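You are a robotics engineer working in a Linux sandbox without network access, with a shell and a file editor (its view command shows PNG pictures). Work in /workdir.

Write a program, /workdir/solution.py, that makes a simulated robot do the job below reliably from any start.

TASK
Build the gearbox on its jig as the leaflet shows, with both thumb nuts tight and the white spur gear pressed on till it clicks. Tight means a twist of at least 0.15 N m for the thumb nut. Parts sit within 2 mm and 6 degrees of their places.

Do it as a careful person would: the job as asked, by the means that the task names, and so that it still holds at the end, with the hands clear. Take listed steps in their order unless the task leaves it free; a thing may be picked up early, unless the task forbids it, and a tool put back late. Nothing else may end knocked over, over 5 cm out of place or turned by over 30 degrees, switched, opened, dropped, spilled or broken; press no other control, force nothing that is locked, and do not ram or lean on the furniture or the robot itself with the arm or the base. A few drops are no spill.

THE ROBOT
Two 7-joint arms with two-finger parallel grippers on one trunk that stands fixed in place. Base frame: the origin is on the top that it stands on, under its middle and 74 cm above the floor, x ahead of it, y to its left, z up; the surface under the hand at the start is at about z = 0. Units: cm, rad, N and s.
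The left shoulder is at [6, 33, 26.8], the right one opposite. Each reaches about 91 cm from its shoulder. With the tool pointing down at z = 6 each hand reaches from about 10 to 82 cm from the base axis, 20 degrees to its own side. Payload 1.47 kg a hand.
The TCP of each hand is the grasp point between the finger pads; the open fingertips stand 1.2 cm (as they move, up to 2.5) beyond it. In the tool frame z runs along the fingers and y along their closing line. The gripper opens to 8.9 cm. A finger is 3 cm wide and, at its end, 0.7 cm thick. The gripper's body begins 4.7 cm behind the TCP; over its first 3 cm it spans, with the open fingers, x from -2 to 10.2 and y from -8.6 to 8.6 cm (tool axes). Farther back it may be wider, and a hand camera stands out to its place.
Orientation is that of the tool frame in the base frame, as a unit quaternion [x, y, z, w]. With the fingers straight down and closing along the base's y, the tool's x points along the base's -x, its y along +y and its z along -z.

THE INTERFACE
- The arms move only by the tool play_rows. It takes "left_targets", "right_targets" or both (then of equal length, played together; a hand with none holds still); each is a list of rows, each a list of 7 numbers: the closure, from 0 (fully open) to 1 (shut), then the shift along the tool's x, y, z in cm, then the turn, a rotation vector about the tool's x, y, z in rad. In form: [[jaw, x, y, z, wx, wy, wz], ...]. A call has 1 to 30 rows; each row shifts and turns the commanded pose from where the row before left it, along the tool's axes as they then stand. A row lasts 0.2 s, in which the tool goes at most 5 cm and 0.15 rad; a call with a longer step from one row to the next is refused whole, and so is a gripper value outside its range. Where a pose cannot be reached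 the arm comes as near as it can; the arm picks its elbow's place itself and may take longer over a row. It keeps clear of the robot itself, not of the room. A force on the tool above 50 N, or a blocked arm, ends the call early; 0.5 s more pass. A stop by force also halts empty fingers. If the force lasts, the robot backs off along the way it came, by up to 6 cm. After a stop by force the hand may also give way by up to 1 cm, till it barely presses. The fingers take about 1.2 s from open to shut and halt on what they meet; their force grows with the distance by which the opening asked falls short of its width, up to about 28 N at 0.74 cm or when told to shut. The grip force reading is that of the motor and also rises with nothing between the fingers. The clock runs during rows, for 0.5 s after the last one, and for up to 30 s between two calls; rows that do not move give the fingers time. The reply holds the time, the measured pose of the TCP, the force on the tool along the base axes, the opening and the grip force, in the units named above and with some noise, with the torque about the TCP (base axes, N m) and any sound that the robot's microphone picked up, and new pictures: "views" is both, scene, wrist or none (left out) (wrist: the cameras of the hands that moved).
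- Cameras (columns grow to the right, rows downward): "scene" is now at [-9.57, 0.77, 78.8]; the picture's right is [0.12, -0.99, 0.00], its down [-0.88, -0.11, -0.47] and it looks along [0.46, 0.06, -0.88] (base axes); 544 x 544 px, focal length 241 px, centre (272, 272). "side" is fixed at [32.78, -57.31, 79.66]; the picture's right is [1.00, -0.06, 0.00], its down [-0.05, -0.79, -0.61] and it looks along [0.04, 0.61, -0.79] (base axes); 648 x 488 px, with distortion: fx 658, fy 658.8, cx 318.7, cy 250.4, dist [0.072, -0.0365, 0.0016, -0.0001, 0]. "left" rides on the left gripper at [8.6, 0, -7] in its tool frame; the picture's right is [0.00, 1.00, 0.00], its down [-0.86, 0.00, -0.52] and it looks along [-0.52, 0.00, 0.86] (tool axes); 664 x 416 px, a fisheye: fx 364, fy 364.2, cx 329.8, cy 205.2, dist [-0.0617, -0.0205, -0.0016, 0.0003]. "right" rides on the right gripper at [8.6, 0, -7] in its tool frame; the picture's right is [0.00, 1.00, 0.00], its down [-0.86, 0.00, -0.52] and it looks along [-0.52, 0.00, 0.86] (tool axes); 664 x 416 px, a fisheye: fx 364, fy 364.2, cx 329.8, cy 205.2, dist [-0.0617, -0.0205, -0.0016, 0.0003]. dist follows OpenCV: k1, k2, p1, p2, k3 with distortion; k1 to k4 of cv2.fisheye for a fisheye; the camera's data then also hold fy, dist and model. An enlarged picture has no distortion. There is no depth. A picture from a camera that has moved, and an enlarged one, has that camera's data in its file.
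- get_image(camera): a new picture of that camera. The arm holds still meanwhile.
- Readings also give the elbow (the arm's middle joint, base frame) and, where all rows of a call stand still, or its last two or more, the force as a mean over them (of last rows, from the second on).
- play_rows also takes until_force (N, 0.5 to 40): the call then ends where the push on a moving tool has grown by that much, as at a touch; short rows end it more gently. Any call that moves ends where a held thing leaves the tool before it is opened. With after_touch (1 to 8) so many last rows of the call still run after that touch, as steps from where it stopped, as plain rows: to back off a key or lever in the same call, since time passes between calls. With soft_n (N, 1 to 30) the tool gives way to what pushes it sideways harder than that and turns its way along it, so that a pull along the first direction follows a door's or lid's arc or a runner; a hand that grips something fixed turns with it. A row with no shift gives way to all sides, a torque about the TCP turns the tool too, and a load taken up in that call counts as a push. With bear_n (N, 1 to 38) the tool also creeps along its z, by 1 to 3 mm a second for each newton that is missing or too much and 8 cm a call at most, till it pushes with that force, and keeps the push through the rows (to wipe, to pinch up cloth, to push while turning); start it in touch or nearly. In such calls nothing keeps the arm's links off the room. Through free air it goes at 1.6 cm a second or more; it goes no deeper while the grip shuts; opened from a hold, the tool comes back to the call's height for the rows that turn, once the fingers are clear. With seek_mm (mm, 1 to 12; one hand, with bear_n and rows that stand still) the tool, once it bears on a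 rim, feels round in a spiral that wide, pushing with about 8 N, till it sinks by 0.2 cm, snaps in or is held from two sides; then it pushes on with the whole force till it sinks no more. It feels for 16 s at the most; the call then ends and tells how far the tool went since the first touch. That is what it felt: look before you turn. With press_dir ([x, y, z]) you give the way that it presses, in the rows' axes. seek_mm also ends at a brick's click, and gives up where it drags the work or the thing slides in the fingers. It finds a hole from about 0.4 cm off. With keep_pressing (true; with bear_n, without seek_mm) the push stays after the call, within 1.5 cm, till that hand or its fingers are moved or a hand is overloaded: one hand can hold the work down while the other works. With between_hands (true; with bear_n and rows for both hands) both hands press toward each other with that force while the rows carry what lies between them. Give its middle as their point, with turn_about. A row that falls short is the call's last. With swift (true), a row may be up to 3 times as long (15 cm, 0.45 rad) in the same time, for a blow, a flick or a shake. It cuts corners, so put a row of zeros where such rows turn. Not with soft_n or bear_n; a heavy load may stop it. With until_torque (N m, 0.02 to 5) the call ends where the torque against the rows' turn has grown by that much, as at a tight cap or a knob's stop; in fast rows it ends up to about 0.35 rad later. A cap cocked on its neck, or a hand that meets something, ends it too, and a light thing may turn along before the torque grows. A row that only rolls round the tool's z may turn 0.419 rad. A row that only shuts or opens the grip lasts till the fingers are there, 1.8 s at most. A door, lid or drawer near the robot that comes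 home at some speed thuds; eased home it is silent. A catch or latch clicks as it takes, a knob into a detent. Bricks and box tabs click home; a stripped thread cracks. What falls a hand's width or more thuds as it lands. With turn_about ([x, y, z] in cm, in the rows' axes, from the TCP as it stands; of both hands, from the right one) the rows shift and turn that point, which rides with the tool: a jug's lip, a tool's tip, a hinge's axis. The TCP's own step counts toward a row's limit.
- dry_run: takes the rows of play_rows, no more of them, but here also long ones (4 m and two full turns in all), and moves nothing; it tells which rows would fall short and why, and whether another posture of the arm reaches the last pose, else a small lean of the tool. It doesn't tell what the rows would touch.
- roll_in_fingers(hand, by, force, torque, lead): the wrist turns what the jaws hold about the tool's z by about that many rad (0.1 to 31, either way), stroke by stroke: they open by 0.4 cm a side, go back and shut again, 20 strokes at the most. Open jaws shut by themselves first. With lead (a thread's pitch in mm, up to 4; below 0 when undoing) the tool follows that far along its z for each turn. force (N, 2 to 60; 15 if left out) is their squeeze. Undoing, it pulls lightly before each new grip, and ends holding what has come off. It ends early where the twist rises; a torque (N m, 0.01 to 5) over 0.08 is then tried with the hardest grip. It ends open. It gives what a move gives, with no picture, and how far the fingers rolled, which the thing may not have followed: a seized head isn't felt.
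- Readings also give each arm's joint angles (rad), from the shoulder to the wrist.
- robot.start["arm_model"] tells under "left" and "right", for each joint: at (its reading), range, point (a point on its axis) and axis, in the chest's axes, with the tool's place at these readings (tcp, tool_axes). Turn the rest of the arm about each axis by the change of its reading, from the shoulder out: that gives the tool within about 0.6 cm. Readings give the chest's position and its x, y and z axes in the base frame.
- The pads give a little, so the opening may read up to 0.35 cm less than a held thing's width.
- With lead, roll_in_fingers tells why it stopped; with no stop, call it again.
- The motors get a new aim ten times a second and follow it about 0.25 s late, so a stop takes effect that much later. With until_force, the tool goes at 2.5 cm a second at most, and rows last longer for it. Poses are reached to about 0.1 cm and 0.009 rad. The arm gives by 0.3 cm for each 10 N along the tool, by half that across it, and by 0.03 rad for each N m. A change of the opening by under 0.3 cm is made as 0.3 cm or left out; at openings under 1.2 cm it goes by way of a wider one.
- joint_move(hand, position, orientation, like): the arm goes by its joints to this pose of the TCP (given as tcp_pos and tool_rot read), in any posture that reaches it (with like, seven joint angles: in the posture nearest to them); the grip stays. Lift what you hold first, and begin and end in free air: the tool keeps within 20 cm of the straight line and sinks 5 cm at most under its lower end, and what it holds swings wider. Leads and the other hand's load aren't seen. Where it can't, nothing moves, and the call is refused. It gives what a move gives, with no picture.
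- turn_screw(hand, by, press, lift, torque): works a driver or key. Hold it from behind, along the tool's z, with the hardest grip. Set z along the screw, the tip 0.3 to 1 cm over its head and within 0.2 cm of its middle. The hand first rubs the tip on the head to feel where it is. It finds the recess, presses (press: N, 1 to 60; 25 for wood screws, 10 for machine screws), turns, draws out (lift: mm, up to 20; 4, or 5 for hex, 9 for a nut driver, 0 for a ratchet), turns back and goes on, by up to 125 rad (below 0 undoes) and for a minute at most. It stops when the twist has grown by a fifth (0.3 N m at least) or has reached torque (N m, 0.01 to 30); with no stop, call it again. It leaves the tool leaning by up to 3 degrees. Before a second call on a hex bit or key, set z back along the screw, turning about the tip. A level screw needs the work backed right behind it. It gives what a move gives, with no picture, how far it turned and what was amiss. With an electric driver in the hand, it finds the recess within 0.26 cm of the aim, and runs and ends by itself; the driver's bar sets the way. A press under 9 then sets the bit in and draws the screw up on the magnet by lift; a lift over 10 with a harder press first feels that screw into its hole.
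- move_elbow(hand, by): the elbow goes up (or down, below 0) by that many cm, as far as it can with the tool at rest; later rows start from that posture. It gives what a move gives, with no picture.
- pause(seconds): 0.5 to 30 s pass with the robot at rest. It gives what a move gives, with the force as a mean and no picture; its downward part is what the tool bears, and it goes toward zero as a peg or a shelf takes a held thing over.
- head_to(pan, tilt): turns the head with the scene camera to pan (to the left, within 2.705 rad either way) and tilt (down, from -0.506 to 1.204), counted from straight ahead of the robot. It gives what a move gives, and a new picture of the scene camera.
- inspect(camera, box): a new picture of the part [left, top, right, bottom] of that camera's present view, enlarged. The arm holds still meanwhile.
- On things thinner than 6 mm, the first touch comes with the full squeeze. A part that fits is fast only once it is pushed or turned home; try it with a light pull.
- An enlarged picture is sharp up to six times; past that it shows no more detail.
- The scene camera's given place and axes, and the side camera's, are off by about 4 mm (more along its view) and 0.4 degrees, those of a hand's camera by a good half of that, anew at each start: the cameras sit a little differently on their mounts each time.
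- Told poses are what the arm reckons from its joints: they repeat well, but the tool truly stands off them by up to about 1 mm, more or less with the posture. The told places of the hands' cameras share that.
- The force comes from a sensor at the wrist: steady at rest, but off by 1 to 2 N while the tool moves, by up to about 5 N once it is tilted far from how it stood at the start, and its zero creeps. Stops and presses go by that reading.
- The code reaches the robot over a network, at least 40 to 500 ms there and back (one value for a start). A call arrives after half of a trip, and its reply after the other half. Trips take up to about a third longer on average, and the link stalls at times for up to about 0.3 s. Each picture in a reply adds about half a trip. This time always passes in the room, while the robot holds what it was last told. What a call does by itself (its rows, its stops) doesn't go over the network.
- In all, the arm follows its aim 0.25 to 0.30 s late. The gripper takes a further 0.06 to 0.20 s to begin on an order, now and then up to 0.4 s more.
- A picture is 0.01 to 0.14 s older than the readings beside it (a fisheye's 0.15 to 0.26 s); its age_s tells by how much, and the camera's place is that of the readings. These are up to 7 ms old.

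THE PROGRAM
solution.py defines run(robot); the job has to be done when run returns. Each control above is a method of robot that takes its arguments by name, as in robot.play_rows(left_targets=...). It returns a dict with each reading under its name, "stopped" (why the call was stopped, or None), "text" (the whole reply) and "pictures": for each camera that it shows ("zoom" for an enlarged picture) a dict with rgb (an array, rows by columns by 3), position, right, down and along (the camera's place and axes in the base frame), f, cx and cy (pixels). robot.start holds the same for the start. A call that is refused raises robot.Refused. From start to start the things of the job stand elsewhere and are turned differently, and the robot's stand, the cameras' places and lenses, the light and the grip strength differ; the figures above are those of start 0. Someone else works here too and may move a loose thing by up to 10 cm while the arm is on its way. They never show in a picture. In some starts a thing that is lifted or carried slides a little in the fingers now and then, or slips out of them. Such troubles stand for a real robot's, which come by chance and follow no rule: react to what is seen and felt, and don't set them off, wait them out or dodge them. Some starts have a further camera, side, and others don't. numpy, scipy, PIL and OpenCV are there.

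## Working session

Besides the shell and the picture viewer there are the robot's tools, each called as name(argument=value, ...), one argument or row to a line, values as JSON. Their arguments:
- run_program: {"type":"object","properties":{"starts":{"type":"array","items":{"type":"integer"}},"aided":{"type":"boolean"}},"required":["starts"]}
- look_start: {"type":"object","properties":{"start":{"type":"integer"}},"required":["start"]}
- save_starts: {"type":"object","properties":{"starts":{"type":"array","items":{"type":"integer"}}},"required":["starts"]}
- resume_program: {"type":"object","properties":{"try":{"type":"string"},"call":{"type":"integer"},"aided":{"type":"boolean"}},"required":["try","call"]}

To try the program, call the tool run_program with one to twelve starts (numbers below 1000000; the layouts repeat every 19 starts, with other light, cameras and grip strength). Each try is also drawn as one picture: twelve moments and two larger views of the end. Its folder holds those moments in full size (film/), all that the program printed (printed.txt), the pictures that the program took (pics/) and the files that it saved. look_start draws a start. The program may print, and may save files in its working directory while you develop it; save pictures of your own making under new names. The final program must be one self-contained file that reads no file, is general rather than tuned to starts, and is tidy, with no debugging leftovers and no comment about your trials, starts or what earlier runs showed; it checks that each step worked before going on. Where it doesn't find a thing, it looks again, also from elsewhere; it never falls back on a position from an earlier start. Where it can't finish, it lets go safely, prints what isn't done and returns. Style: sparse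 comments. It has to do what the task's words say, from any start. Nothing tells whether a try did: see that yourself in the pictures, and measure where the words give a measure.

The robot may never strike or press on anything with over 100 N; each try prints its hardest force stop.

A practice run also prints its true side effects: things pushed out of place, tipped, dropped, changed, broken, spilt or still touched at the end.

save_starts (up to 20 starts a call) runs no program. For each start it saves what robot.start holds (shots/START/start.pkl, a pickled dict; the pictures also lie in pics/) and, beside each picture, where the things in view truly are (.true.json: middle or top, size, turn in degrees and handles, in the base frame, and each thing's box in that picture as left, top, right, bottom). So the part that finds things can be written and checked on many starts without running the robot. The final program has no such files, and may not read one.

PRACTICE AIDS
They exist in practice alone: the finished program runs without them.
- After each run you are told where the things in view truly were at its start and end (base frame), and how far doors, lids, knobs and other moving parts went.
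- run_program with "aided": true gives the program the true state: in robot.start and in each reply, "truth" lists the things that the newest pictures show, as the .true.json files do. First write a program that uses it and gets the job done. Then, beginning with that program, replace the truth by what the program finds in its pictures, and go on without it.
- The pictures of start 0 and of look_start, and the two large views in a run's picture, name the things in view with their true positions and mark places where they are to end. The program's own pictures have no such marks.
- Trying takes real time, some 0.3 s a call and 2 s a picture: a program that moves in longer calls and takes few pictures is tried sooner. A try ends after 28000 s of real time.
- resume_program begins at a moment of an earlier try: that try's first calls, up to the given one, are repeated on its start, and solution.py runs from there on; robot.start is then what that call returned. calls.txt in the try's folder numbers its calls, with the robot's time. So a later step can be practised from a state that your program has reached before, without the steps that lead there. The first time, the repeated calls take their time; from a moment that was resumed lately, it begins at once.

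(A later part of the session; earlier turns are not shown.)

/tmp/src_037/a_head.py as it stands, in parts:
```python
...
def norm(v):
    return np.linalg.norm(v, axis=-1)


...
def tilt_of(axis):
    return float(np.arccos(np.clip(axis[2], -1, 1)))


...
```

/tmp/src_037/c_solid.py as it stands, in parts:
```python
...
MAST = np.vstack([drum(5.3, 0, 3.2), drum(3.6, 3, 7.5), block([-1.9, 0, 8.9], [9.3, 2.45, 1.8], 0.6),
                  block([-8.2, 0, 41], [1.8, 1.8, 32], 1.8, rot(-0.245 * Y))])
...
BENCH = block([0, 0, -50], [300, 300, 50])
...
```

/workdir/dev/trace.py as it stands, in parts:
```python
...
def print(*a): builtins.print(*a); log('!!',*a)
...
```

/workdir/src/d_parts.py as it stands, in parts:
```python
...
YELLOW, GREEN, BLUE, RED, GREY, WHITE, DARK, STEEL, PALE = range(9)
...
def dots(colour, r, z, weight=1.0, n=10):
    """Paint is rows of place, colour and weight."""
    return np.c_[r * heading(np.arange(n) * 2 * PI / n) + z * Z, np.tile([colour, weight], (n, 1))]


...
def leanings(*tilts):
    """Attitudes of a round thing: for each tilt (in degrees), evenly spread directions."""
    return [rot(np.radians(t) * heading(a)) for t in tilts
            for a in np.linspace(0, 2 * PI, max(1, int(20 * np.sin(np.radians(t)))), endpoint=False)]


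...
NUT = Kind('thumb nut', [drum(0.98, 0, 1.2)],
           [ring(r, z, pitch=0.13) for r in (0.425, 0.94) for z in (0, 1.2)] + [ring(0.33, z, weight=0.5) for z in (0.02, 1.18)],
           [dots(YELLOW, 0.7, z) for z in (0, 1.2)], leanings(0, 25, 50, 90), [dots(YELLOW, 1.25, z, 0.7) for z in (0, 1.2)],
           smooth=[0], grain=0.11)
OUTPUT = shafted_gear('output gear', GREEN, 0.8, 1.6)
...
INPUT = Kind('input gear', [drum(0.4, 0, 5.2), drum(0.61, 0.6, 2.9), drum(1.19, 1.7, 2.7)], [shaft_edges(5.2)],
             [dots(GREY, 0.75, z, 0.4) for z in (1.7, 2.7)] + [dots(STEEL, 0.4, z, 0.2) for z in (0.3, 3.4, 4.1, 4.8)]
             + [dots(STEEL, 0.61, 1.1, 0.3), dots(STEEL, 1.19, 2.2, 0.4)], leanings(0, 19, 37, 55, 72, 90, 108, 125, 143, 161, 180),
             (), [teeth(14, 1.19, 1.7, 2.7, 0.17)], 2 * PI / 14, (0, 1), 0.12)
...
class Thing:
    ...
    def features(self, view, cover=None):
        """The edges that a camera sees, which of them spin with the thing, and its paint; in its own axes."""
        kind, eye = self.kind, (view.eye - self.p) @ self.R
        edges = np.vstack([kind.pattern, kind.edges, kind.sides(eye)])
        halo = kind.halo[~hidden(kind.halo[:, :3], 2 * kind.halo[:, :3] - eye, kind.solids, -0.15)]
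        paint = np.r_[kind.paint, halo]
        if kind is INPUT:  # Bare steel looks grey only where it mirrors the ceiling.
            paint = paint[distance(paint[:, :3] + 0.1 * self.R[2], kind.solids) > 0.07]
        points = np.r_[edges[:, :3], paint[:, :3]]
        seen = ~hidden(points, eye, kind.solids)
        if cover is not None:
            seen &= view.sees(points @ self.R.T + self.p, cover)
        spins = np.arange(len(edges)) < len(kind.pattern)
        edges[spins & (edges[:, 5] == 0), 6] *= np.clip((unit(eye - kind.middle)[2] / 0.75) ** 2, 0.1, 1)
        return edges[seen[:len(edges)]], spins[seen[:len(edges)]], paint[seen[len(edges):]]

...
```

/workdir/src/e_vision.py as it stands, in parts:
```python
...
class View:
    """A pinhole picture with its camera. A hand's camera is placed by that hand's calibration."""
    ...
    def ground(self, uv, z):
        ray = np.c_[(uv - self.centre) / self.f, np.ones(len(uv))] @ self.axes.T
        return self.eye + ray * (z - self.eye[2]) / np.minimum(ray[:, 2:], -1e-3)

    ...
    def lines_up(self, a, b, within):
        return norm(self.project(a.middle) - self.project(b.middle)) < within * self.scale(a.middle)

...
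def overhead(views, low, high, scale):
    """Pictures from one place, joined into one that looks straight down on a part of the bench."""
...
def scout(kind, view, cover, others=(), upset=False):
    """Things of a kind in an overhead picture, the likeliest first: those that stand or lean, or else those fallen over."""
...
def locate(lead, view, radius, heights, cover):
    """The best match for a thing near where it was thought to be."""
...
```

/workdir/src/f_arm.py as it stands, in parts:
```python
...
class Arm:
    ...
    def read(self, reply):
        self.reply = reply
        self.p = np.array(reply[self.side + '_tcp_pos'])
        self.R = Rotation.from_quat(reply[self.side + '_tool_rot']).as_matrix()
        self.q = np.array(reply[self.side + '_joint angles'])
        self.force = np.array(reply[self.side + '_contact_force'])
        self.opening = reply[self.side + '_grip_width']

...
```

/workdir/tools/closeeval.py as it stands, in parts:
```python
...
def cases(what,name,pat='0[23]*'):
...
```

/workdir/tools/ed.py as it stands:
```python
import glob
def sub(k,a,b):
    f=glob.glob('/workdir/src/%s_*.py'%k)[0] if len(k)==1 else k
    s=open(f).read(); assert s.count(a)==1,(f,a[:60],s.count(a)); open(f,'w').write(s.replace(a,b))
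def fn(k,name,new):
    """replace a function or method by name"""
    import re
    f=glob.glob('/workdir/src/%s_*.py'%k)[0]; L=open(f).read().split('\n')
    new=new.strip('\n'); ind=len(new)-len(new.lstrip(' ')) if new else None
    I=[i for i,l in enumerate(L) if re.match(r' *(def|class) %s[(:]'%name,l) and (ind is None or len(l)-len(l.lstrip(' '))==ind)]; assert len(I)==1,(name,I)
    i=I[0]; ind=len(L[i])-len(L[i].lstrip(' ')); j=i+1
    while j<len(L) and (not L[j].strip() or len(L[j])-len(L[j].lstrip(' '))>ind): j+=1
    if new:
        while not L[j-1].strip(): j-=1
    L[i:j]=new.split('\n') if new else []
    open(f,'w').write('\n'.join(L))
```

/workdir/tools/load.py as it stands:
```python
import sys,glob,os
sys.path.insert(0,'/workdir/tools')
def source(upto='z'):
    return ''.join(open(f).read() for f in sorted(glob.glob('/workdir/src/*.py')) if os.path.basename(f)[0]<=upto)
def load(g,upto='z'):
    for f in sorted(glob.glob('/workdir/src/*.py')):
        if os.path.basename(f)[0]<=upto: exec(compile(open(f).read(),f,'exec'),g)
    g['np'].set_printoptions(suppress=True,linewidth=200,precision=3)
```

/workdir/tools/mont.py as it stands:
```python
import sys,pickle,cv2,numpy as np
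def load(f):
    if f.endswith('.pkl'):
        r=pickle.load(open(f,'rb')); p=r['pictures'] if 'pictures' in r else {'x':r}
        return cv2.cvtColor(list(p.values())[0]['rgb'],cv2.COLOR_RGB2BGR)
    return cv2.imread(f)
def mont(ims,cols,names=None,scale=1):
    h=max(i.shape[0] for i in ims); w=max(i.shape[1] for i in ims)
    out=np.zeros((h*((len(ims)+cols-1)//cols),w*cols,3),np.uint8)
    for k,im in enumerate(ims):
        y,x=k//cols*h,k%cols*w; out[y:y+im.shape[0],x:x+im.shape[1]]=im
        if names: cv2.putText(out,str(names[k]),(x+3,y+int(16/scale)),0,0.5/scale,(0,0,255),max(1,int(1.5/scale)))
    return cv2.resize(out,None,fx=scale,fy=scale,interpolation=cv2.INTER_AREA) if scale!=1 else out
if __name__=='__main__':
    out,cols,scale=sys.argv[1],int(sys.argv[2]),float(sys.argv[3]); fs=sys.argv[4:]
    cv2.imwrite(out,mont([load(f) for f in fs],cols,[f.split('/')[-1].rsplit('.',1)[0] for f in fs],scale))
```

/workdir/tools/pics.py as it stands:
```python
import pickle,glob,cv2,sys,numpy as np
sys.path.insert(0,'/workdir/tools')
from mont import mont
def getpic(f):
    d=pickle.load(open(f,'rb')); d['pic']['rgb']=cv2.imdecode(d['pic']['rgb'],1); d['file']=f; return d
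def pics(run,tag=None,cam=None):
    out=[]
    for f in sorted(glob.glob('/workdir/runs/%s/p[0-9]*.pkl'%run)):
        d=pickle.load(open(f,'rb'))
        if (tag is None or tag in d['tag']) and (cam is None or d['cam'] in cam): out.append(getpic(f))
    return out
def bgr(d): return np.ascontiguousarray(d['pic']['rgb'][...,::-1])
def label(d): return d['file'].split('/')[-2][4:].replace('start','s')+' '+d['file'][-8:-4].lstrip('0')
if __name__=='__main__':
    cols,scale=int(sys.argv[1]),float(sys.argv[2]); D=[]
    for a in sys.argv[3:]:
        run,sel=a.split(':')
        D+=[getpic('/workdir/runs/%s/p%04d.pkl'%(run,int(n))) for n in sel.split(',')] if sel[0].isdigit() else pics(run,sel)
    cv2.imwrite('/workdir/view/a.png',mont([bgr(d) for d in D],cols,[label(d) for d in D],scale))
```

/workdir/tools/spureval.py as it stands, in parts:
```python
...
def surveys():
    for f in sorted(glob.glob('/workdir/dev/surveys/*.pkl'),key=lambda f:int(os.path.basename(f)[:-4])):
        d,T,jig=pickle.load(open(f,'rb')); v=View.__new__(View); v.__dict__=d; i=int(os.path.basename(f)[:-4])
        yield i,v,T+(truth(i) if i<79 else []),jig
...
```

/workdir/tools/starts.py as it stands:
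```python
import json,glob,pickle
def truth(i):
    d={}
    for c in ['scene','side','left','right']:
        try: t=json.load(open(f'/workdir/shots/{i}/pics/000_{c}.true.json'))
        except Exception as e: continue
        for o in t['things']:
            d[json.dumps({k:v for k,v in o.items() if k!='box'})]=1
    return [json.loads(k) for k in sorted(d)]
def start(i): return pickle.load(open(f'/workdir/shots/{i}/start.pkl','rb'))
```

View /workdir/view/a.png

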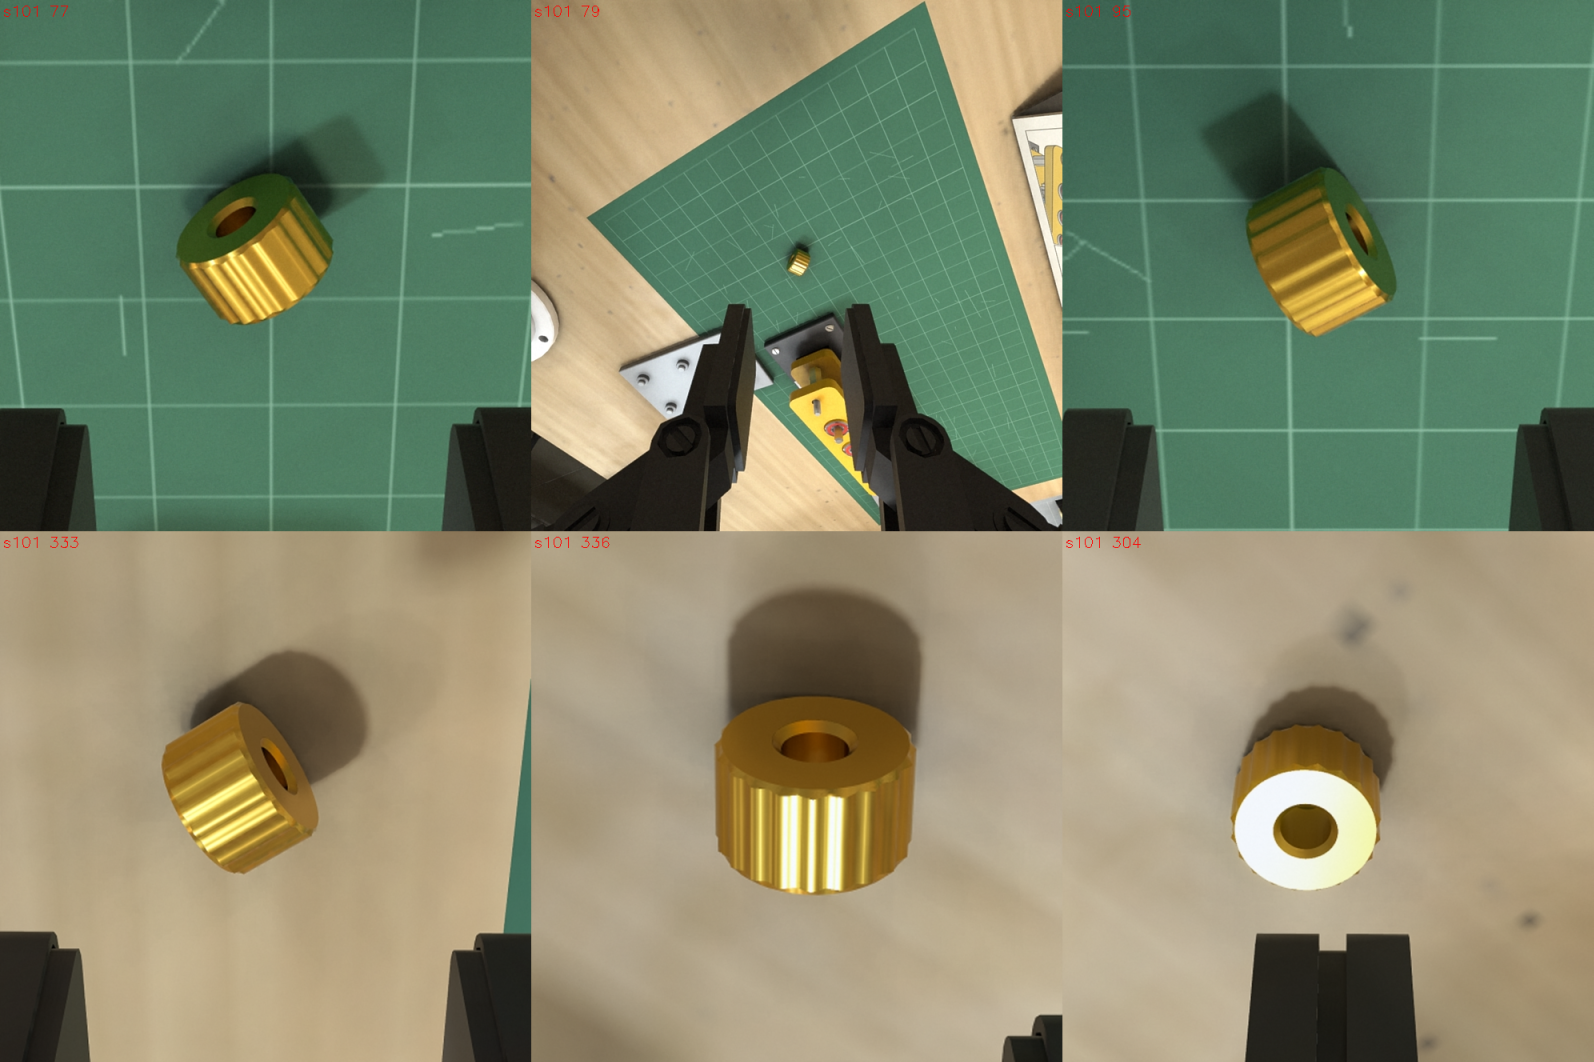

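```bash
cd /workdir; sed -n 1,275p src/e_vision.py; cat tools/closeeval.py
```

```text
# ---------------------------------------------------------------- seeing

NOTHING = np.zeros((0, 16))


def ramp(v, low, high):
    return np.clip((v - low) / (high - low), 0, 1)


def smoothed(image, sigma):
    return cv2.GaussianBlur(image, (0, 0), sigma)


def sample(image, uv):
    flat = uv.reshape(-1, uv.shape[-2], 2).astype(np.float32)
    return cv2.remap(image, flat, None, cv2.INTER_LINEAR).reshape(uv.shape[:-1] + image.shape[2:])


def doubled(t):
    """The normal to an image direction, at twice its angle, so that its sign does not matter."""
    t = unit(t)
    return np.stack([t[..., 1] ** 2 - t[..., 0] ** 2, -2 * t[..., 0] * t[..., 1]], -1)


class View:
    """A pinhole picture with its camera. A hand's camera is placed by that hand's calibration."""

    def __init__(self, picture, arm=None):
        self.rgb, self.f, self.arm = picture['rgb'], picture['f'], arm
        self.centre = np.array([picture['cx'], picture['cy']]) - 0.5
        self.size = np.array(self.rgb.shape[1::-1])
        self.eye = np.array(picture['position'], float)
        self.axes = Rotation.from_matrix(np.array([picture['right'], picture['down'], picture['along']]).T).as_matrix()
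        self.blockers = np.zeros((0, 3)), np.zeros(0)
        self.tint, self.cache = 0.3, {}
        if arm is not None:
            self.tool = arm.p.copy(), self.axes @ CAMERA_AXES.T
            self.place()

    def place(self):
        self.eye, self.axes = self.arm.camera(*self.tool)

    def project(self, points):
        v = (points - self.eye) @ self.axes
        return self.f * v[..., :2] / np.maximum(v[..., 2:], 0.1) + self.centre

    def ground(self, uv, z):
        ray = np.c_[(uv - self.centre) / self.f, np.ones(len(uv))] @ self.axes.T
        return self.eye + ray * (z - self.eye[2]) / np.minimum(ray[:, 2:], -1e-3)

    def scale(self, point):
        return self.f / max((point - self.eye) @ self.axes[:, 2], 1)

    def lines_up(self, a, b, within):
        return norm(self.project(a.middle) - self.project(b.middle)) < within * self.scale(a.middle)

    def sees(self, points, cover=NOTHING):
        uv = self.project(points)
        return (((uv > 2) & (uv < self.size - 3)).all(1) & ~hidden(points, self.eye, cover)
                & ~behind_balls(points, self.eye, *self.blockers))

    def colours(self):
        if 'colours' not in self.cache:
            rgb = smoothed(self.rgb.astype(np.float32), 1.0)
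            logs = np.log(rgb + 6)
            u, v, light = logs[..., 0] - logs[..., 1], logs[..., 1] - logs[..., 2], rgb.max(2) / np.median(rgb.max(2))
            grey = pale = ramp(np.hypot(u, v - 0.03), 0.24, 0.14)
            if self.arm is None:  # Close by, the hand's shadow would spoil the comparison with the surroundings.
                width = int(2.5 * self.f / self.eye[2])
                palest = cv2.dilate(smoothed(rgb[..., 1] * grey, width / 25), np.ones((width, width), np.uint8))
                pale = grey * ramp(rgb[..., 1] / (palest + 1), 0.8, 0.92)
            self.cache['colours'] = [
                ramp(v - 0.5 * np.minimum(u, 0.25), 0.3, 0.46) * ramp(u, -0.16, -0.06) * ramp(u, 0.6, 0.45),
                ramp(v + 0.3 * u, 0.08, 0.2) * ramp(u, -0.1, -0.2),
                ramp(v, -0.2, -0.33) * ramp(u, -0.15, -0.3), ramp(u, 0.38, 0.58) * ramp(v, 0.55, 0.35),
                grey, ramp(np.hypot(u, v - 0.03), 0.34, 0.24) * ramp(light, 1.1, 1.35), grey * ramp(light, 1.1, 0.8),
                grey * ramp(rgb.max(2) / np.percentile(rgb.max(2), 90), 0.33, 0.48), pale]
        return self.cache['colours']

    def slopes(self, sigma):
        """Edge strength by direction, and the same evened out so that faint edges count like bold ones."""
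        sigma = 1.5 ** max(0, round(np.log(sigma / 0.8) / np.log(1.5))) * 0.8
        if sigma not in self.cache:
            image = smoothed(np.sqrt(self.rgb.astype(np.float32) + 4), sigma)
            gx, gy = (cv2.Sobel(image, cv2.CV_32F, *d) for d in ((1, 0), (0, 1)))
            xx, yy, xy = dot(gx, gx), dot(gy, gy), dot(gx, gy)
            raw = np.dstack([xx - yy, 2 * xy]) / np.float32(max(np.percentile(xx + yy, 40), 0.02 / sigma ** 2))
            strength = norm(raw)
            peak = smoothed(cv2.dilate(strength, np.ones((int(3 * sigma) | 1,) * 2, np.uint8)), sigma / 2)
            self.cache[sigma] = raw, raw / (peak + 8)[..., None]
        return self.cache[sigma]

    def pooled(self, grain, point, kind):
        """Edge directions and the colours of a kind of thing, spread over `grain` cm at the depth of a point."""
        scale = self.scale(point)
        fine, pool = max(0.8, 0.022 * scale, 0.2 * grain * scale), 1.3 ** round(np.log(grain * scale) / np.log(1.3))
        shrink, used = max(1, int(pool / 1.5)), {int(c) for c in np.r_[kind.paint, kind.halo][:, 3]}

        def small(m):
            whole = m[:len(m) // shrink * shrink, :m.shape[1] // shrink * shrink]
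            return cv2.resize(whole, None, fx=1 / shrink, fy=1 / shrink, interpolation=cv2.INTER_AREA)

        if ('edges', pool) not in self.cache:
            field = smoothed(small(self.slopes(fine)[1]), pool / shrink) * np.float32(np.hypot(pool, fine) / fine)
            self.cache['edges', pool] = field / np.maximum(1, norm(field) / 0.9)[..., None]
        for c in used:
            if (c, pool) not in self.cache:
                self.cache[c, pool] = smoothed(2 * small(self.colours()[c]) - 1, 0.5 * pool / shrink)
        return shrink, self.cache['edges', pool], {c: self.cache[c, pool] for c in used}


def weights(view, edges, paint):
    """Shares of edges and paint in a score. A thing that shows little cannot score in full."""
    return edges[:, 6] / (edges[:, 6].sum() + 15), view.tint * paint[:, 4] / (np.abs(paint[:, 4]).sum() + 3)


def distinct(along, weight):
    """Edge directions less most of their mean, so that mere stripes do not score."""
    return along - 0.7 * (weight @ along)[..., None, :]


def scores(thing, views, grain, shifts, turns, spins, cover=NOTHING):
    """How well the thing matches the pictures after each of some small moves."""
    total, kind = 0, thing.kind
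    R = rot(turns) @ thing.R
    for view in views:
        edges, spinning, paint = thing.features(view, cover)
        shrink, field, colours = view.pooled(grain, thing.middle, kind)
        we, wp = weights(view, edges, paint)

        def pixels(points, R):
            return (view.project((points - kind.middle) @ R.swapaxes(1, 2) + (thing.middle + shifts)[:, None]) + 0.5) / shrink - 0.5

        spun = R @ rot(spins[:, None] * Z)
        uv, ahead = (np.concatenate([pixels(points[spinning], spun), pixels(points[~spinning], R)], 1)
                     for points in (edges[:, :3], edges[:, :3] + 0.02 * edges[:, 3:6]))
        if len(edges):
            total = total + dot(sample(field, uv), distinct(doubled(ahead - uv), we)) @ we
        for c in np.unique(paint[:, 3]):
            some = paint[:, 3] == c
            total = total + sample(colours[int(c)], pixels(paint[some, :3], R)) @ wp[some]
    return total / len(views) + np.zeros(len(shifts))


def climb(thing, views, spread, grains, cover=NOTHING, axes=np.eye(3), tries=160):
    """Moves the thing to where it matches best, by trying ever smaller random moves."""
    random, kind = np.random.default_rng(0), thing.kind
    shape = np.diag(np.r_[spread, 0.5 * kind.period] ** 2 + 1e-12)
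    for n, grain in enumerate(grains):
        moves = random.multivariate_normal(np.zeros(7), shape, tries)
        moves[0] = 0
        if n < len(grains) // 2:
            moves[1::3, 6] = (random.random(len(moves[1::3])) - 0.5) * kind.period
        shifts, turns = moves[:, :3] @ axes.T, moves[:, 3:6] @ axes.T
        if kind.round:
            turns -= np.outer(turns @ thing.axis, thing.axis)
        score = scores(thing, views, grain, shifts, turns, moves[:, 6], cover)
        best = np.argsort(-score)[:tries // 10]
        top = best[0]
        share = np.exp((score[best] - score[top]) / (0.5 * (score[top] - score[best[-1]]) + 1e-6))
        share /= share.sum()
        spin = moves[top, 6] + share @ np.clip(wrap(moves[best, 6] - moves[top, 6], kind.period + 1e-9), -0.1 * kind.period, 0.1 * kind.period)
        thing = thing.shifted(share @ shifts[best], share @ turns[best], spin)
        thing.score = score[top]
        shape = 0.45 * shape + 0.55 * np.cov(moves[best].T)
    return thing


def guesses(kind, views, point, radius, attitudes, heights=(0.0,), keep=6):
    """Likely poses near a point, by matching the thing in each attitude at every place."""
    grain = max(kind.grain, 1.2 / views[0].scale(point))
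    steps = np.arange(-radius, radius + 1e-6, grain)
    depths = np.array([kind.depth(R) for R in attitudes])
    levels = np.arange(depths.min() + heights[0], depths.max() + heights[-1] + 2 * grain, 1.5 * grain)
    grid = np.stack(np.meshgrid(levels, point[0] + steps, point[1] + steps, indexing='ij'), -1)[..., [1, 2, 0]]
    middle = np.r_[point[:2], depths[0] + np.mean(heights)]
    crops = []
    for view in views:
        shrink, field, colours = view.pooled(grain, middle, kind)
        step, at = 0.8 * grain * view.scale(middle), view.project(middle)
        offsets = np.round((view.project(grid) - at) / step).astype(int)
        half = int(1.5 * kind.size / (0.8 * grain)) + 1
        span = min(np.abs(offsets).max(), 200)
        line = np.arange(-half - span, half + span + 1) * step
        uv = (at + np.stack(np.meshgrid(line, line), -1) + 0.5) / shrink - 0.5
        used = [int(c) for c in np.unique(kind.paint[:, 3])]
        layers = [*cv2.split(sample(field, uv)), *(sample(colours[c], uv) for c in used)]
        index = np.clip(offsets + span, 0, 2 * span) @ [1, 2 * span + 1]
        crops.append((view, step, at, half, used, layers, index))
    found = []
    for R, depth in zip(attitudes, depths):
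        some = np.nonzero((levels > depth + heights[0] - 0.76 * grain) & (levels < depth + heights[-1] + 0.76 * grain))[0]
        centre = np.r_[point[:2], levels[some].mean()]
        thing, total = Thing(kind, centre - R @ kind.middle, R), 0
        for view, step, at, half, used, layers, index in crops:
            edges, _, paint = thing.features(view)
            we, wp = weights(view, edges, paint)
            points = np.r_[edges[:, :3], paint[:, :3], edges[:, :3] + 0.02 * edges[:, 3:6]] @ R.T + thing.p
            uv, n = (view.project(points) - view.project(centre)) / step, len(edges)
            cells = np.clip(np.round(uv).astype(int) + half, 0, 2 * half) @ [1, 2 * half + 1]
            along = distinct(doubled(uv[-n:] - uv[:n]), we) * we[:, None]
            parts = [(cells[:n], along[:, 0]), (cells[:n], along[:, 1])] + [(cells[n:-n], wp * (paint[:, 3] == c)) for c in used]
            match = sum(cv2.matchTemplate(layer, np.bincount(*part, (2 * half + 1) ** 2).reshape(2 * half + 1, -1).astype(np.float32),
                                          cv2.TM_CCORR) for layer, part in zip(layers, parts))
            total = total + match.ravel()[index[some]] / len(views)
        for _ in range(2):
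            best = np.unravel_index(total.argmax(), total.shape)
            place = grid[some[best[0]], best[1], best[2]]
            found.append(Thing(kind, place - R @ kind.middle, R, total[best]))
            total[:, norm(grid[0, ..., :2] - place[:2]) < 1.2] = -1
    found.sort(key=lambda t: -t.score)
    kept = []
    for thing in found:
        if len(kept) < keep and all(not views[0].lines_up(thing, k, 0.8) or thing.axis @ k.axis < 0.88 for k in kept):
            kept.append(thing)
    return kept


def settle(thing, views, spread, cover=NOTHING, axes=np.eye(3), reaches=(0.12, 0.08, 0.05, 0.04), calibrate=None):
    """Fits the thing's edges to those in the pictures. Its score becomes the share of them that are there."""
    spread = np.r_[spread, thing.kind.period, [0.3] * 3 + [0.006] * 3 if calibrate else [0] * 6] + 1e-7
    gone = np.r_[np.zeros(7), calibrate.mount if calibrate else np.zeros(6)]
    for reach in reaches:
        rows, misses, trust, shares = [], [], [], []
        for view in views:
            edges, spinning, _ = thing.features(view, cover)
            if len(edges) < 5:
                shares.append(0)
                continue
            points, along = edges[:, :3] @ thing.R.T + thing.p, edges[:, 3:6] @ thing.R.T
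            uv, scale = view.project(points), view.scale(thing.middle)
            t = unit(view.project(points + 0.01 * along) - uv)
            n, far = t[:, ::-1] * [1, -1], max(reach * scale, 1.6)
            raw, even = view.slopes(max(far / 5, 0.012 * scale))
            d = np.linspace(-1.2 * far, 1.2 * far, 25)
            where = uv[:, None] + d[:, None] * n[:, None]
            profile = np.sqrt(np.maximum(dot(sample(raw, where), doubled(t)[:, None]), 0))
            crests = (profile[:, 1:-1] >= profile[:, 2:]) & (profile[:, 1:-1] > profile[:, :-2])
            i, j = np.arange(len(uv)), (crests * np.sqrt(profile[:, 1:-1]) * np.exp(-(d[1:-1] / far) ** 2)).argmax(1) + 1
            a, b, c = profile[i, j - 1], profile[i, j], profile[i, j + 1]
            miss = (d[j] + (d[1] - d[0]) * np.clip(0.5 * (a - c) / np.minimum(a - 2 * b + c, -1e-6), -1, 1)) / far
            clear = ramp(dot(sample(even, where)[i, j], doubled(t)), 0.1, 0.5) * crests.any(1) * edges[:, 6]
            v = (points - view.eye) @ view.axes
            g = np.c_[n, -dot(n, v[:, :2]) / v[:, 2]] @ view.axes.T * view.f / v[:, 2:] / far
            turn = np.cross(points - thing.middle, g)
            spin = turn @ thing.axis
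            if thing.kind.round:
                turn = turn - np.outer(spin, thing.axis)
            camera = -np.c_[g @ view.tool[1], np.cross(points - view.eye, g) @ view.tool[1]] if calibrate else np.zeros((len(g), 6))
            rows.append(np.c_[g @ axes, turn @ axes, spin * spinning, camera])
            misses.append(miss)
            trust.append(clear)
            shares.append(clear @ np.exp(-(miss / 0.7) ** 2) / (edges[:, 6].sum() + 5))
        if not rows:
            thing.score, thing.shares = 0, shares
            return thing
        J, miss, trust = np.vstack(rows), np.concatenate(misses), np.concatenate(trust)
        step = np.zeros(13)
        for _ in range(5):
            w = 2 * trust / (1 + ((miss - J @ step) / 0.45) ** 2) ** 2
            step = np.linalg.solve(J.T @ (J * w[:, None]) + np.diag(spread ** -2), J.T @ (w * miss) - gone / spread ** 2)
        gone += step
        turn = axes @ step[3:6]
        thing = thing.shifted(axes @ step[:3], turn - thing.kind.round * (turn @ thing.axis) * thing.axis, step[6])
        thing.score, thing.shares = np.mean(shares), shares
        if calibrate:
            calibrate.mount = calibrate.mount + step[7:]
            for view in views:
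                view.place()
    return thing


def overhead(views, low, high, scale):
import sys,os,re; sys.path.insert(0,'/workdir/tools')
from load import load; load(globals())
from pics import *
KINDS={k.name:k for k in KIT}
def cases(what,name,pat='0[23]*'):
    for run in sorted(glob.glob('/workdir/runs/'+pat)):
        if not os.path.exists(run+'/log.txt'): continue
        n=None
        for l in open(run+'/log.txt'):
            m=re.search(r'\[(\d+)\] pic',l)
            if m: n=int(m[1])
            m=re.search(what+r': (.*) s([-\d.]+) TRUE d\[([^]]*)\]',l)
            if m:
                fs=glob.glob(run+'/f%04d_*.pkl'%n)
                if not fs: continue
                F=pickle.load(open(fs[0],'rb'))
                if F[0][0]!=name: continue
                d=getpic(run+'/p%04d.pkl'%n); v=View(d['pic']); v.eye,v.axes,v.blockers=F[-1]
                yield os.path.basename(run),n,v,Thing(KINDS[name],*F[0][1:]),norm(np.array(m[3].split(),float))<0.7
if __name__=='__main__':
  for what in sys.argv[2:]:
    out={True:[],False:[]}
    for run,n,v,t,ok in cases(what,sys.argv[1]):
        r=sharpen(t,[v],NOTHING)
        out[ok].append((r.score,t.score,abs(unit(t.middle-v.eye)@t.axis),run[:3]+run[9:],n))
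    print(what)
    print(' true',len(out[True]),' '.join('%.2f(%.2f,%.2f %s:%d)'%o for o in sorted(out[True])[:8]),'median %.2f (%.2f)'%tuple(np.median([o[:2] for o in out[True]],0)))
    print(' false',len(out[False]),' '.join('%.2f(%.2f,%.2f %s:%d)'%o for o in sorted(out[False])[-22:]))
```

```bash
cd /workdir; cat > /tmp/n2.py <<'E'
exec(open('/workdir/tools/closeeval.py').read().split("if __name__")[0])
import time
C=[c for c in cases('locate','thumb nut','0[234]*')]
print(len(C))
side=[c for c in C if c[0][:3]=='041' or tilt_of(c[3].axis)>0.5 or not c[4] or c[3].score<0.7]
rest=[c for c in C if c not in side][::4]
for run,n,v,t,ok in side+rest:
    d=getpic('/workdir/runs/%s/p%04d.pkl'%(run,n))
    lead=Thing(NUT,v.ground(v.size[None]/2,0.6)[0]-0.6*Z)
    r=locate(lead,v,2.2,(0,1.5),BENCH[:0])
    T=[o for o in d['truth'] if 'nut' in o['name']]
    o=min(T,key=lambda o:norm(o['centre']-r.middle)) if T else None
    print(run,n,'was %.2f t%.0f'%(t.score,np.degrees(tilt_of(t.axis))),'now %.2f t%.0f'%(r.score,np.degrees(tilt_of(r.axis))),o and (np.round(r.middle-o['centre'],2),o['tilt']))
E
python3 /tmp/n2.py > /tmp/n2_before.txt &
sleep 5; python3 - <<'E'
exec(open('tools/ed.py').read())
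sub('d',"""           [dots(YELLOW, 0.7, z) for z in (0, 1.2)], leanings(0, 25, 50, 90), [dots(YELLOW, 1.25, z, 0.7) for z in (0, 1.2)],
           smooth=[0], grain=0.11)""","""           [dots(YELLOW, 0.7, z) for z in (0, 1.2)] + [dots(YELLOW, 0.98, z, n=20) for z in (0.25, 0.95)],
           leanings(0, 25, 50, 90), [dots(YELLOW, 1.25, z, 0.7) for z in (0, 1.2)], smooth=[0], grain=0.11)""")
sub('d',"if kind is INPUT:  # Bare steel looks grey only where it mirrors the ceiling.","if kind in (INPUT, NUT):  # Bare metal shows its own colour only where it mirrors the ceiling.")
E
python3 /tmp/n2.py > /tmp/n2_after.txt; wait; paste -d'|' <(cut -c1-75 /tmp/n2_before.txt) <(cut -d' ' -f6- /tmp/n2_after.txt) | sed 's/array//g'
```

```text
93|93
031_start9 337 was 0.70 t2 now 0.70 t3 (([ 0.06,  0.11, -0.03]), 0)|now 0.70 t3 (([ 0.06,  0.11, -0.03]), 0)
039_start101 304 was 0.52 t7 now 0.54 t62 (([-0.  , -0.04, -0.04]), 0)|now 0.52 t7 (([ 0.33,  0.12, -0.53]), 0)
039_start101 333 was 0.76 t90 now 0.76 t90 (([-0.11,  0.15, -0.06]), 9|now 0.76 t90 (([-0.11,  0.15, -0.06]), 90)
041_start101 47 was 0.84 t1 now 0.85 t1 (([-0.14,  0.03, -0.18]), 180)|now 0.84 t1 (([-0.14,  0.03, -0.18]), 180)
041_start101 77 was 0.51 t18 now 0.48 t38 (([-0.06, -0.05, -0.25]), 90|now 0.78 t90 (([-0.07,  0.03, -0.16]), 90)
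041_start101 95 was 0.50 t19 now 0.51 t53 (([-1.46, -0.01, -2.38]), 90|now 0.79 t90 (([-0.09, -0.06, -0.04]), 90)
041_start101 263 was 0.49 t20 now 0.50 t49 (([-1.71, -0.08, -2.68]), 9|now 0.79 t90 (([ 0.01, -0.05, -0.07]), 90)
041_start101 423 was 0.50 t19 now 0.50 t20 (([-1.43, -0.02, -2.3 ]), 9|now 0.79 t90 (([-0.  , -0.04, -0.07]), 90)
021_start0 323 was 0.79 t1 now 0.79 t1 (([-0.01, -0.09, -0.04]), 0)|now 0.79 t1 (([-0.01, -0.09, -0.03]), 0)
021_start1 479 was 0.81 t0 now 0.80 t0 (([-0.  ,  0.14, -0.09]), 0)|now 0.79 t0 (([-0.01,  0.14, -0.09]), 0)
021_start1 491 was 0.80 t0 now 0.81 t0 (([ 0.  ,  0.13, -0.06]), 0)|now 0.81 t0 (([ 0.  ,  0.13, -0.06]), 0)
021_start3 403 was 0.81 t1 now 0.82 t1 (([-0.02, -0.03, -0.06]), 0)|now 0.81 t1 (([-0.02, -0.03, -0.06]), 0)
027_start1 305 was 0.82 t1 now 0.82 t1 (([ 0.01,  0.09, -0.06]), 0)|now 0.81 t1 (([ 0.03,  0.09, -0.05]), 0)
027_start1 367 was 0.81 t0 now 0.81 t0 (([ 0.05,  0.19, -0.06]), 0)|now 0.80 t0 (([ 0.04,  0.2 , -0.07]), 0)
027_start13 354 was 0.83 t1 now 0.83 t1 (([-0.1 ,  0.1 , -0.04]), 0)|now 0.82 t1 (([-0.1 ,  0.1 , -0.04]), 0)
027_start17 345 was 0.83 t1 now 0.83 t1 (([ 0.01,  0.15, -0.11]), 0)|now 0.83 t1 (([ 0.01,  0.15, -0.11]), 0)
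028_start4 465 was 0.86 t0 now 0.87 t0 (([-0.06,  0.13, -0.03]), 0)|now 0.86 t0 (([-0.06,  0.13, -0.03]), 0)
029_start3 185 was 0.80 t0 now 0.80 t1 (([-0.08,  0.03, -0.02]), 0)|now 0.80 t1 (([-0.08,  0.03, -0.02]), 0)
029_start7 303 was 0.76 t1 now 0.77 t1 (([ 0.02, -0.01, -0.07]), 0)|now 0.77 t1 (([ 0.02, -0.01, -0.07]), 0)
031_start6 302 was 0.85 t1 now 0.85 t1 (([-0.01,  0.02, -0.08]), 0)|now 0.85 t1 (([-0.01,  0.02, -0.08]), 0)
031_start9 350 was 0.79 t2 now 0.78 t2 (([ 0.05, -0.08,  0.13]), 0)|now 0.78 t2 (([ 0.05, -0.08,  0.13]), 0)
032_start12 337 was 0.78 t1 now 0.78 t1 (([ 0.04, -0.12, -0.05]), 0)|now 0.79 t1 (([ 0.04, -0.12, -0.05]), 0)
032_start18 341 was 0.79 t1 now 0.79 t1 (([-0.01,  0.01, -0.01]), 0)|now 0.79 t1 (([-0.01,  0.01, -0.  ]), 0)
033_start20 357 was 0.81 t0 now 0.81 t1 (([-0.04,  0.07, -0.01]), 0)|now 0.81 t1 (([-0.04,  0.07, -0.02]), 0)
033_start35 352 was 0.85 t1 now 0.85 t1 (([ 0.03,  0.09, -0.03]), 0)|now 0.84 t1 (([ 0.03,  0.09, -0.03]), 0)
037_start37 322 was 0.80 t1 now 0.80 t1 (([-0.02,  0.09, -0.04]), 0)|now 0.80 t1 (([-0.02,  0.09, -0.04]), 0)
037_start77 311 was 0.75 t0 now 0.75 t0 (([-0.04,  0.01, -0.1 ]), 0)|now 0.74 t0 (([-0.04,  0.01, -0.1 ]), 0)
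039_start101 306 was 0.80 t2 now 0.80 t2 (([-0.02,  0.15,  0.17]), 0)|now 0.80 t2 (([-0.02,  0.15,  0.16]), 0)
039_start109 340 was 0.86 t0 now 0.86 t0 (([ 0.02,  0.03, -0.11]), 0)|now 0.86 t0 (([ 0.02,  0.02, -0.11]), 0)
039_start117 432 was 0.81 t1 now 0.81 t1 (([ 0.06, -0.04, -0.07]), 0)|now 0.82 t1 (([ 0.06, -0.04, -0.07]), 0)
```

```bash
cd /workdir; sed -n 275,337p src/e_vision.py; grep -n "def vantage" -A28 src/f_arm.py | cut -d- -f2-; cat tools/spureval.py
```

```text
def overhead(views, low, high, scale):
    """Pictures from one place, joined into one that looks straight down on a part of the bench."""
    eye = views[0].eye
    xs, ys = np.arange(high[0], low[0], -1 / scale), np.arange(high[1], low[1], -1 / scale)
    strips, blank = [], np.median(views[0].rgb, (0, 1))
    for some in np.array_split(xs, 12):
        floor = np.stack([*np.meshgrid(some, ys, indexing='ij'), np.zeros((len(some), len(ys)))], -1)
        rgb, weight = 0, 0
        for view in views:
            uv = view.project(floor)
            inside = np.clip(np.minimum(uv, view.size - 1 - uv).min(-1, keepdims=True), 0, 40) ** 2 * (view.f / 100) ** 6
            rgb, weight = rgb + inside * sample(view.rgb, uv), weight + inside
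        strips.append((np.where(weight > 0, rgb / (weight + 1e-9), blank).astype(np.uint8), weight[..., 0] > 0))
    rgb, covered = (np.concatenate(v) for v in zip(*strips))
    joined = View(dict(rgb=rgb, f=scale * eye[2], position=eye, right=-Y, down=-X, along=-Z,
                       cx=(high[1] - eye[1]) * scale + 0.5, cy=(high[0] - eye[0]) * scale + 0.5))
    joined.blockers, joined.covered, joined.tint = views[0].blockers, covered, 0.8
    return joined


def hints(kind, view, cover, fallen):
    """Places where an overhead picture has a patch of the thing's colour, or for a grey gear, much fine detail; and how much."""
    scale = view.f / view.eye[2]
    if kind in (INPUT, SPUR):
        field, sigma = view.slopes(0.06 * scale)[0], 0.55 * kind.solids[:, 3].max() * scale
        field = field / (norm(field) + 10)[..., None] * cv2.erode(view.covered.astype(np.uint8), np.ones((9, 9)))[..., None]
        if fallen:
            heat = smoothed(norm(field) * (1 - np.max(view.colours()[:GREY], 0)), sigma) - 0.5 * smoothed(norm(field), 3 * sigma)
        else:
            heat = smoothed(norm(field), sigma) - norm(smoothed(field, sigma))
    else:
        colour, sigma = view.colours()[int(kind.paint[0, 3])], min(0.45 * kind.size, 2.5) * scale
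        heat = smoothed(colour, sigma) - 0.9 * smoothed(colour, 2.2 * sigma)
    width = int(max(kind.size, 2) * scale) | 1
    v, u = np.nonzero((heat == cv2.dilate(heat, np.ones((width, width), np.uint8))) & (heat > 0.07))
    places = np.c_[view.ground(np.c_[u, v], 1.2 if fallen else kind.height / 2), heat[v, u]][np.argsort(-heat[v, u])]
    return places[view.sees(places[:, :3], cover)]


def scout(kind, view, cover, others=(), upset=False):
    """Things of a kind in an overhead picture, the likeliest first: those that stand or lean, or else those fallen over."""
    fallen = upset and kind is INPUT
    found, places = [], hints(kind, view, cover, fallen)
    for other in others:
        if other.kind.round and other.kind is not kind and other.score > 0.9:
            apart = norm(view.project(places[:, :3]) - view.project(other.middle)) / view.scale(other.p)
            places = places[apart > (min(other.kind.size + 0.4, 2.8) if fallen else 0.7 * other.kind.size)]
    if fallen:  # From afar, a steel gear on its side is little more than a patch of stripes.
        lying = [guesses(kind, [view], place[:3], 0.6, leanings(90), keep=1)[0].R for place in places[:5]]
        return [Thing(kind, place[:3] - 2.2 * R[:, 2], R, place[3] + 0.12) for place, R in zip(places, lying)]
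    attitudes = [R for R in kind.attitudes if (R[2, 2] < 0.75) == upset]
    for point in places[:40 if kind is INPUT else 14 if kind.size < 3 else 6, :3] if attitudes else ():
        for guess in guesses(kind, [view], point, 0.6 * kind.size + 0.3, attitudes, keep=2):
            spread = [0.2, 0.2, 0.1] + ([0.15] * 3 if kind.round else [0, 0, 0.04])
            found.append(climb(guess, [view], spread, kind.grain * np.array([1, 1, 0.8, 0.6, 0.5, 0.5]), tries=100))
            found[-1].score -= 0.1 * min(tilt_of(found[-1].axis), 1.2) * kind.round
    kept = []
    for thing in sorted(found, key=lambda t: -t.score):
        if all(norm(thing.middle - k.middle) > max(1.9, 0.7 * kind.size) for k in kept):
            kept.append(thing)
    return kept


280:    def vantage(self, point, reach=19.0, unlike=()):
        """A posture from which the camera sees a point, from another side than the places in `unlike`."""
        solids, options = self.world.solids(), []
        blockers = [np.concatenate(v) for v in zip(self.other.kept_clear(), (b[:8] for b in self.balls()))]
        for a in np.arange(24) * PI / 12:
            for lean, slant, far, cost in [(0, 0.55, 1, 0), (0, 0.35, 1.1, 0.15), (0, 0.8, 1.1, 0.3), (0.35, 0.8, 1.15, 0.6),
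                                           (-0.4, 0.3, 1.3, 0.6), (0, 0.5, 1.45, 0.7), (0.6, 0.85, 1.5, 1.0), (-0.9, 0.25, 1.6, 1.2)]:
                eye = point + far * reach * (np.cos(slant) * Z + np.sin(slant) * heading(a))
                R = facing(a) @ rot(-lean * Y)
                cost += sum(3 * max(0, 0.55 - norm(unit(eye - point) - unit(e - point))) for e in unlike)
                sight = point + unit(eye - point) * 4 + np.array([[0, 0, 0], [1.5, 0, 0], [-1.5, 0, 0], [0, 1.5, 0], [0, -1.5, 0]])
                cost += 4 * (hidden(sight, eye, solids) | behind_balls(sight, eye, *blockers)).mean()
                options.append((cost, eye - R @ CAMERA_PLACE, R, ()))
        return self.choose(options, self.hand())
import sys,os; sys.path.insert(0,'/workdir/tools')
from load import load; load(globals())
import pickle,glob
from starts import truth
from mont import mont
def surveys():
    for f in sorted(glob.glob('/workdir/dev/surveys/*.pkl'),key=lambda f:int(os.path.basename(f)[:-4])):
        d,T,jig=pickle.load(open(f,'rb')); v=View.__new__(View); v.__dict__=d; i=int(os.path.basename(f)[:-4])
        yield i,v,T+(truth(i) if i<79 else []),jig
if __name__=='__main__':
  kind=globals()[sys.argv[1]]; ims=[];labs=[]
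  for i,v,T,jig in surveys():
    c=np.array([t['centre'] for t in T if t['name']==kind.name][0]); P=Thing(kind,c-kind.middle)
    F=scout(kind,v,MAST)+(scout(kind,v,MAST,upset=True) if len(sys.argv)>2 else [])
    tr=[t.score for t in F if v.lines_up(t,P,1.5)]; fa=sorted([t for t in F if not v.lines_up(t,P,2.5)],key=lambda t:-t.score)[:2]
    print(i,'true %.2f'%max(tr+[0]),'seen',v.sees(c[None],MAST)[0],' '.join('%.2f@%.0f,%.0f/t%.0f'%(t.score,*(t.middle-jig)[:2],np.degrees(tilt_of(t.axis))) for t in fa),flush=True)
    u=v.project(c).astype(int); ims.append(np.ascontiguousarray(v.rgb[max(u[1]-60,0):u[1]+60,max(u[0]-60,0):u[0]+60,::-1])); labs.append(str(i))
  cv2.imwrite('/workdir/view/a.png',mont(ims,9,labs,1.4))
```

```bash
cd /workdir; cat tools/surveys.py; cat > /tmp/n3.py <<'E'
exec(open('/workdir/tools/spureval.py').read().split("if __name__")[0])
out=[]
for i,v,T,jig in list(surveys())[::2]:
    P=[Thing(NUT,np.array(t['centre'])-NUT.middle) for t in T if t['name']==NUT.name]
    F=scout(NUT,v,MAST)+scout(NUT,v,MAST,upset=True)
    tr=[max([t.score for t in F if v.lines_up(t,p,1.5)]+[0]) for p in P[:2]]; fa=sorted([t for t in F if not any(v.lines_up(t,p,2.5) for p in P)],key=lambda t:-t.score)[:2]
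    print(i,np.round(tr,2),' '.join('%.2f@%.0f,%.0f/t%.0f'%(t.score,*(t.middle-jig)[:2],np.degrees(tilt_of(t.axis))) for t in fa),flush=True)
from pics import *
for run,ns,c in (('041_start101',[79],[33.4,23.5,1]),('041_start101',range(83,93),[33.4,23.5,1]),('039_start101',[284],[16.8,2.5,1]),('039_start101',range(289,299),[16.8,2.5,1])):
    vs=[View(getpic('/workdir/runs/%s/p%04d.pkl'%(run,n))['pic']) for n in ns]; c=np.array(c)
    v=overhead(vs,c-15,c+15,16); F=scout(NUT,v,MAST)+scout(NUT,v,MAST,upset=True)
    print(run,ns,[(round(t.score,2),round(np.degrees(tilt_of(t.axis)))) for t in F if v.lines_up(t,Thing(NUT,c-NUT.middle),2)])
E
time python3 /tmp/n3.py
```

```text
# builds dev/surveys/START.pkl: the overhead picture of the first survey of each start
import sys,os; sys.path.insert(0,'/workdir/tools')
from load import load; load(globals())
from pics import *
import re
os.makedirs('/workdir/dev/surveys',exist_ok=True)
J=pickle.load(open('/workdir/dev/jigs.pkl','rb'))
for run in sorted(glob.glob('/workdir/runs/0[2-9]*'))[::-1]:
    i=int(run.split('start')[1]); out='/workdir/dev/surveys/%d.pkl'%i
    if os.path.exists(out) or not os.path.exists(run+'/log.txt'): continue
    L=open(run+'/log.txt').read()
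    ns=[int(n) for n in re.findall(r'\[(\d+)\] pic scene survey',L)][:10]
    if len(ns)<10 or ns[-1]-ns[0]!=9 or ns[0]>80: continue
    D=[getpic(run+'/p%04d.pkl'%n) for n in ns]
    if not D[0]['truth']: continue
    class R_: Refused=KeyError
    from starts import start
    r=R_(); r.start=start(i if i<79 else i%19); job=Job(r); b=job.bench; b.set_out(Thing(JIG,[*J[i%19],0]))
    views=[View(d['pic']) for d in D]
    err=np.array(re.search(r'survey: err \[([^]]*)\]',L)[1].split(),float)
    m,rr=(np.concatenate(v) for v in zip(*(a.kin.body(a.parked,hand_balls(8.8)) for a in job.arms)))
    for v in views: v.eye+=err; v.blockers=m,rr-0.5
    o=overhead(views,b.spots.min(0),b.spots.max(0),16)
    T={}
    for d in D:
        for t in d['truth']: T[t['name'],tuple(t['centre'])]=t
    pickle.dump((o.__dict__,list(T.values()),b.jig.p),open(out,'wb')); print(i,end=' ',flush=True)
0 [1.34 0.  ] 0.96@29,1/t4 0.84@30,1/t88
2 [0.   1.32] 0.90@25,2/t5 0.84@26,2/t86
4 [1.34 1.36] 0.92@28,-2/t9 0.83@29,-2/t95
6 [1.26 1.34] 0.90@27,-9/t8 0.85@31,7/t28
8 [1.3 0. ] 0.92@26,-10/t8 0.83@31,5/t26
10 [1.38 1.33] 0.89@28,-4/t10 0.85@32,12/t28
12 [1.36 1.33] 0.92@25,-5/t9 0.84@30,10/t28
14 [1.26 1.33] 0.87@25,-15/t10 0.85@30,0/t26
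16 [1.33 1.39] 0.90@26,-11/t18 0.85@29,4/t26
18 [1.22 1.33] 0.92@27,-7/t9 0.86@31,9/t23
22 [1.27 1.34] 0.90@28,-10/t5 0.87@31,6/t26
35 [1.31 1.35] 0.86@26,-11/t10 0.85@29,5/t26
53 [1.35 1.33] 0.91@25,-4/t7 0.84@31,12/t33
041_start101 [79] [(np.float64(0.86), 26), (np.float64(0.85), 26)]
041_start101 range(83, 93) [(np.float64(0.91), 22), (np.float64(0.9), 34)]
039_start101 [284] [(np.float64(1.03), 19), (np.float64(0.94), 82)]
039_start101 range(289, 299) [(np.float64(1.05), 19), (np.float64(1.03), 30)]
real	1m13.470s
user	1m8.886s
sys	0m2.085s
```

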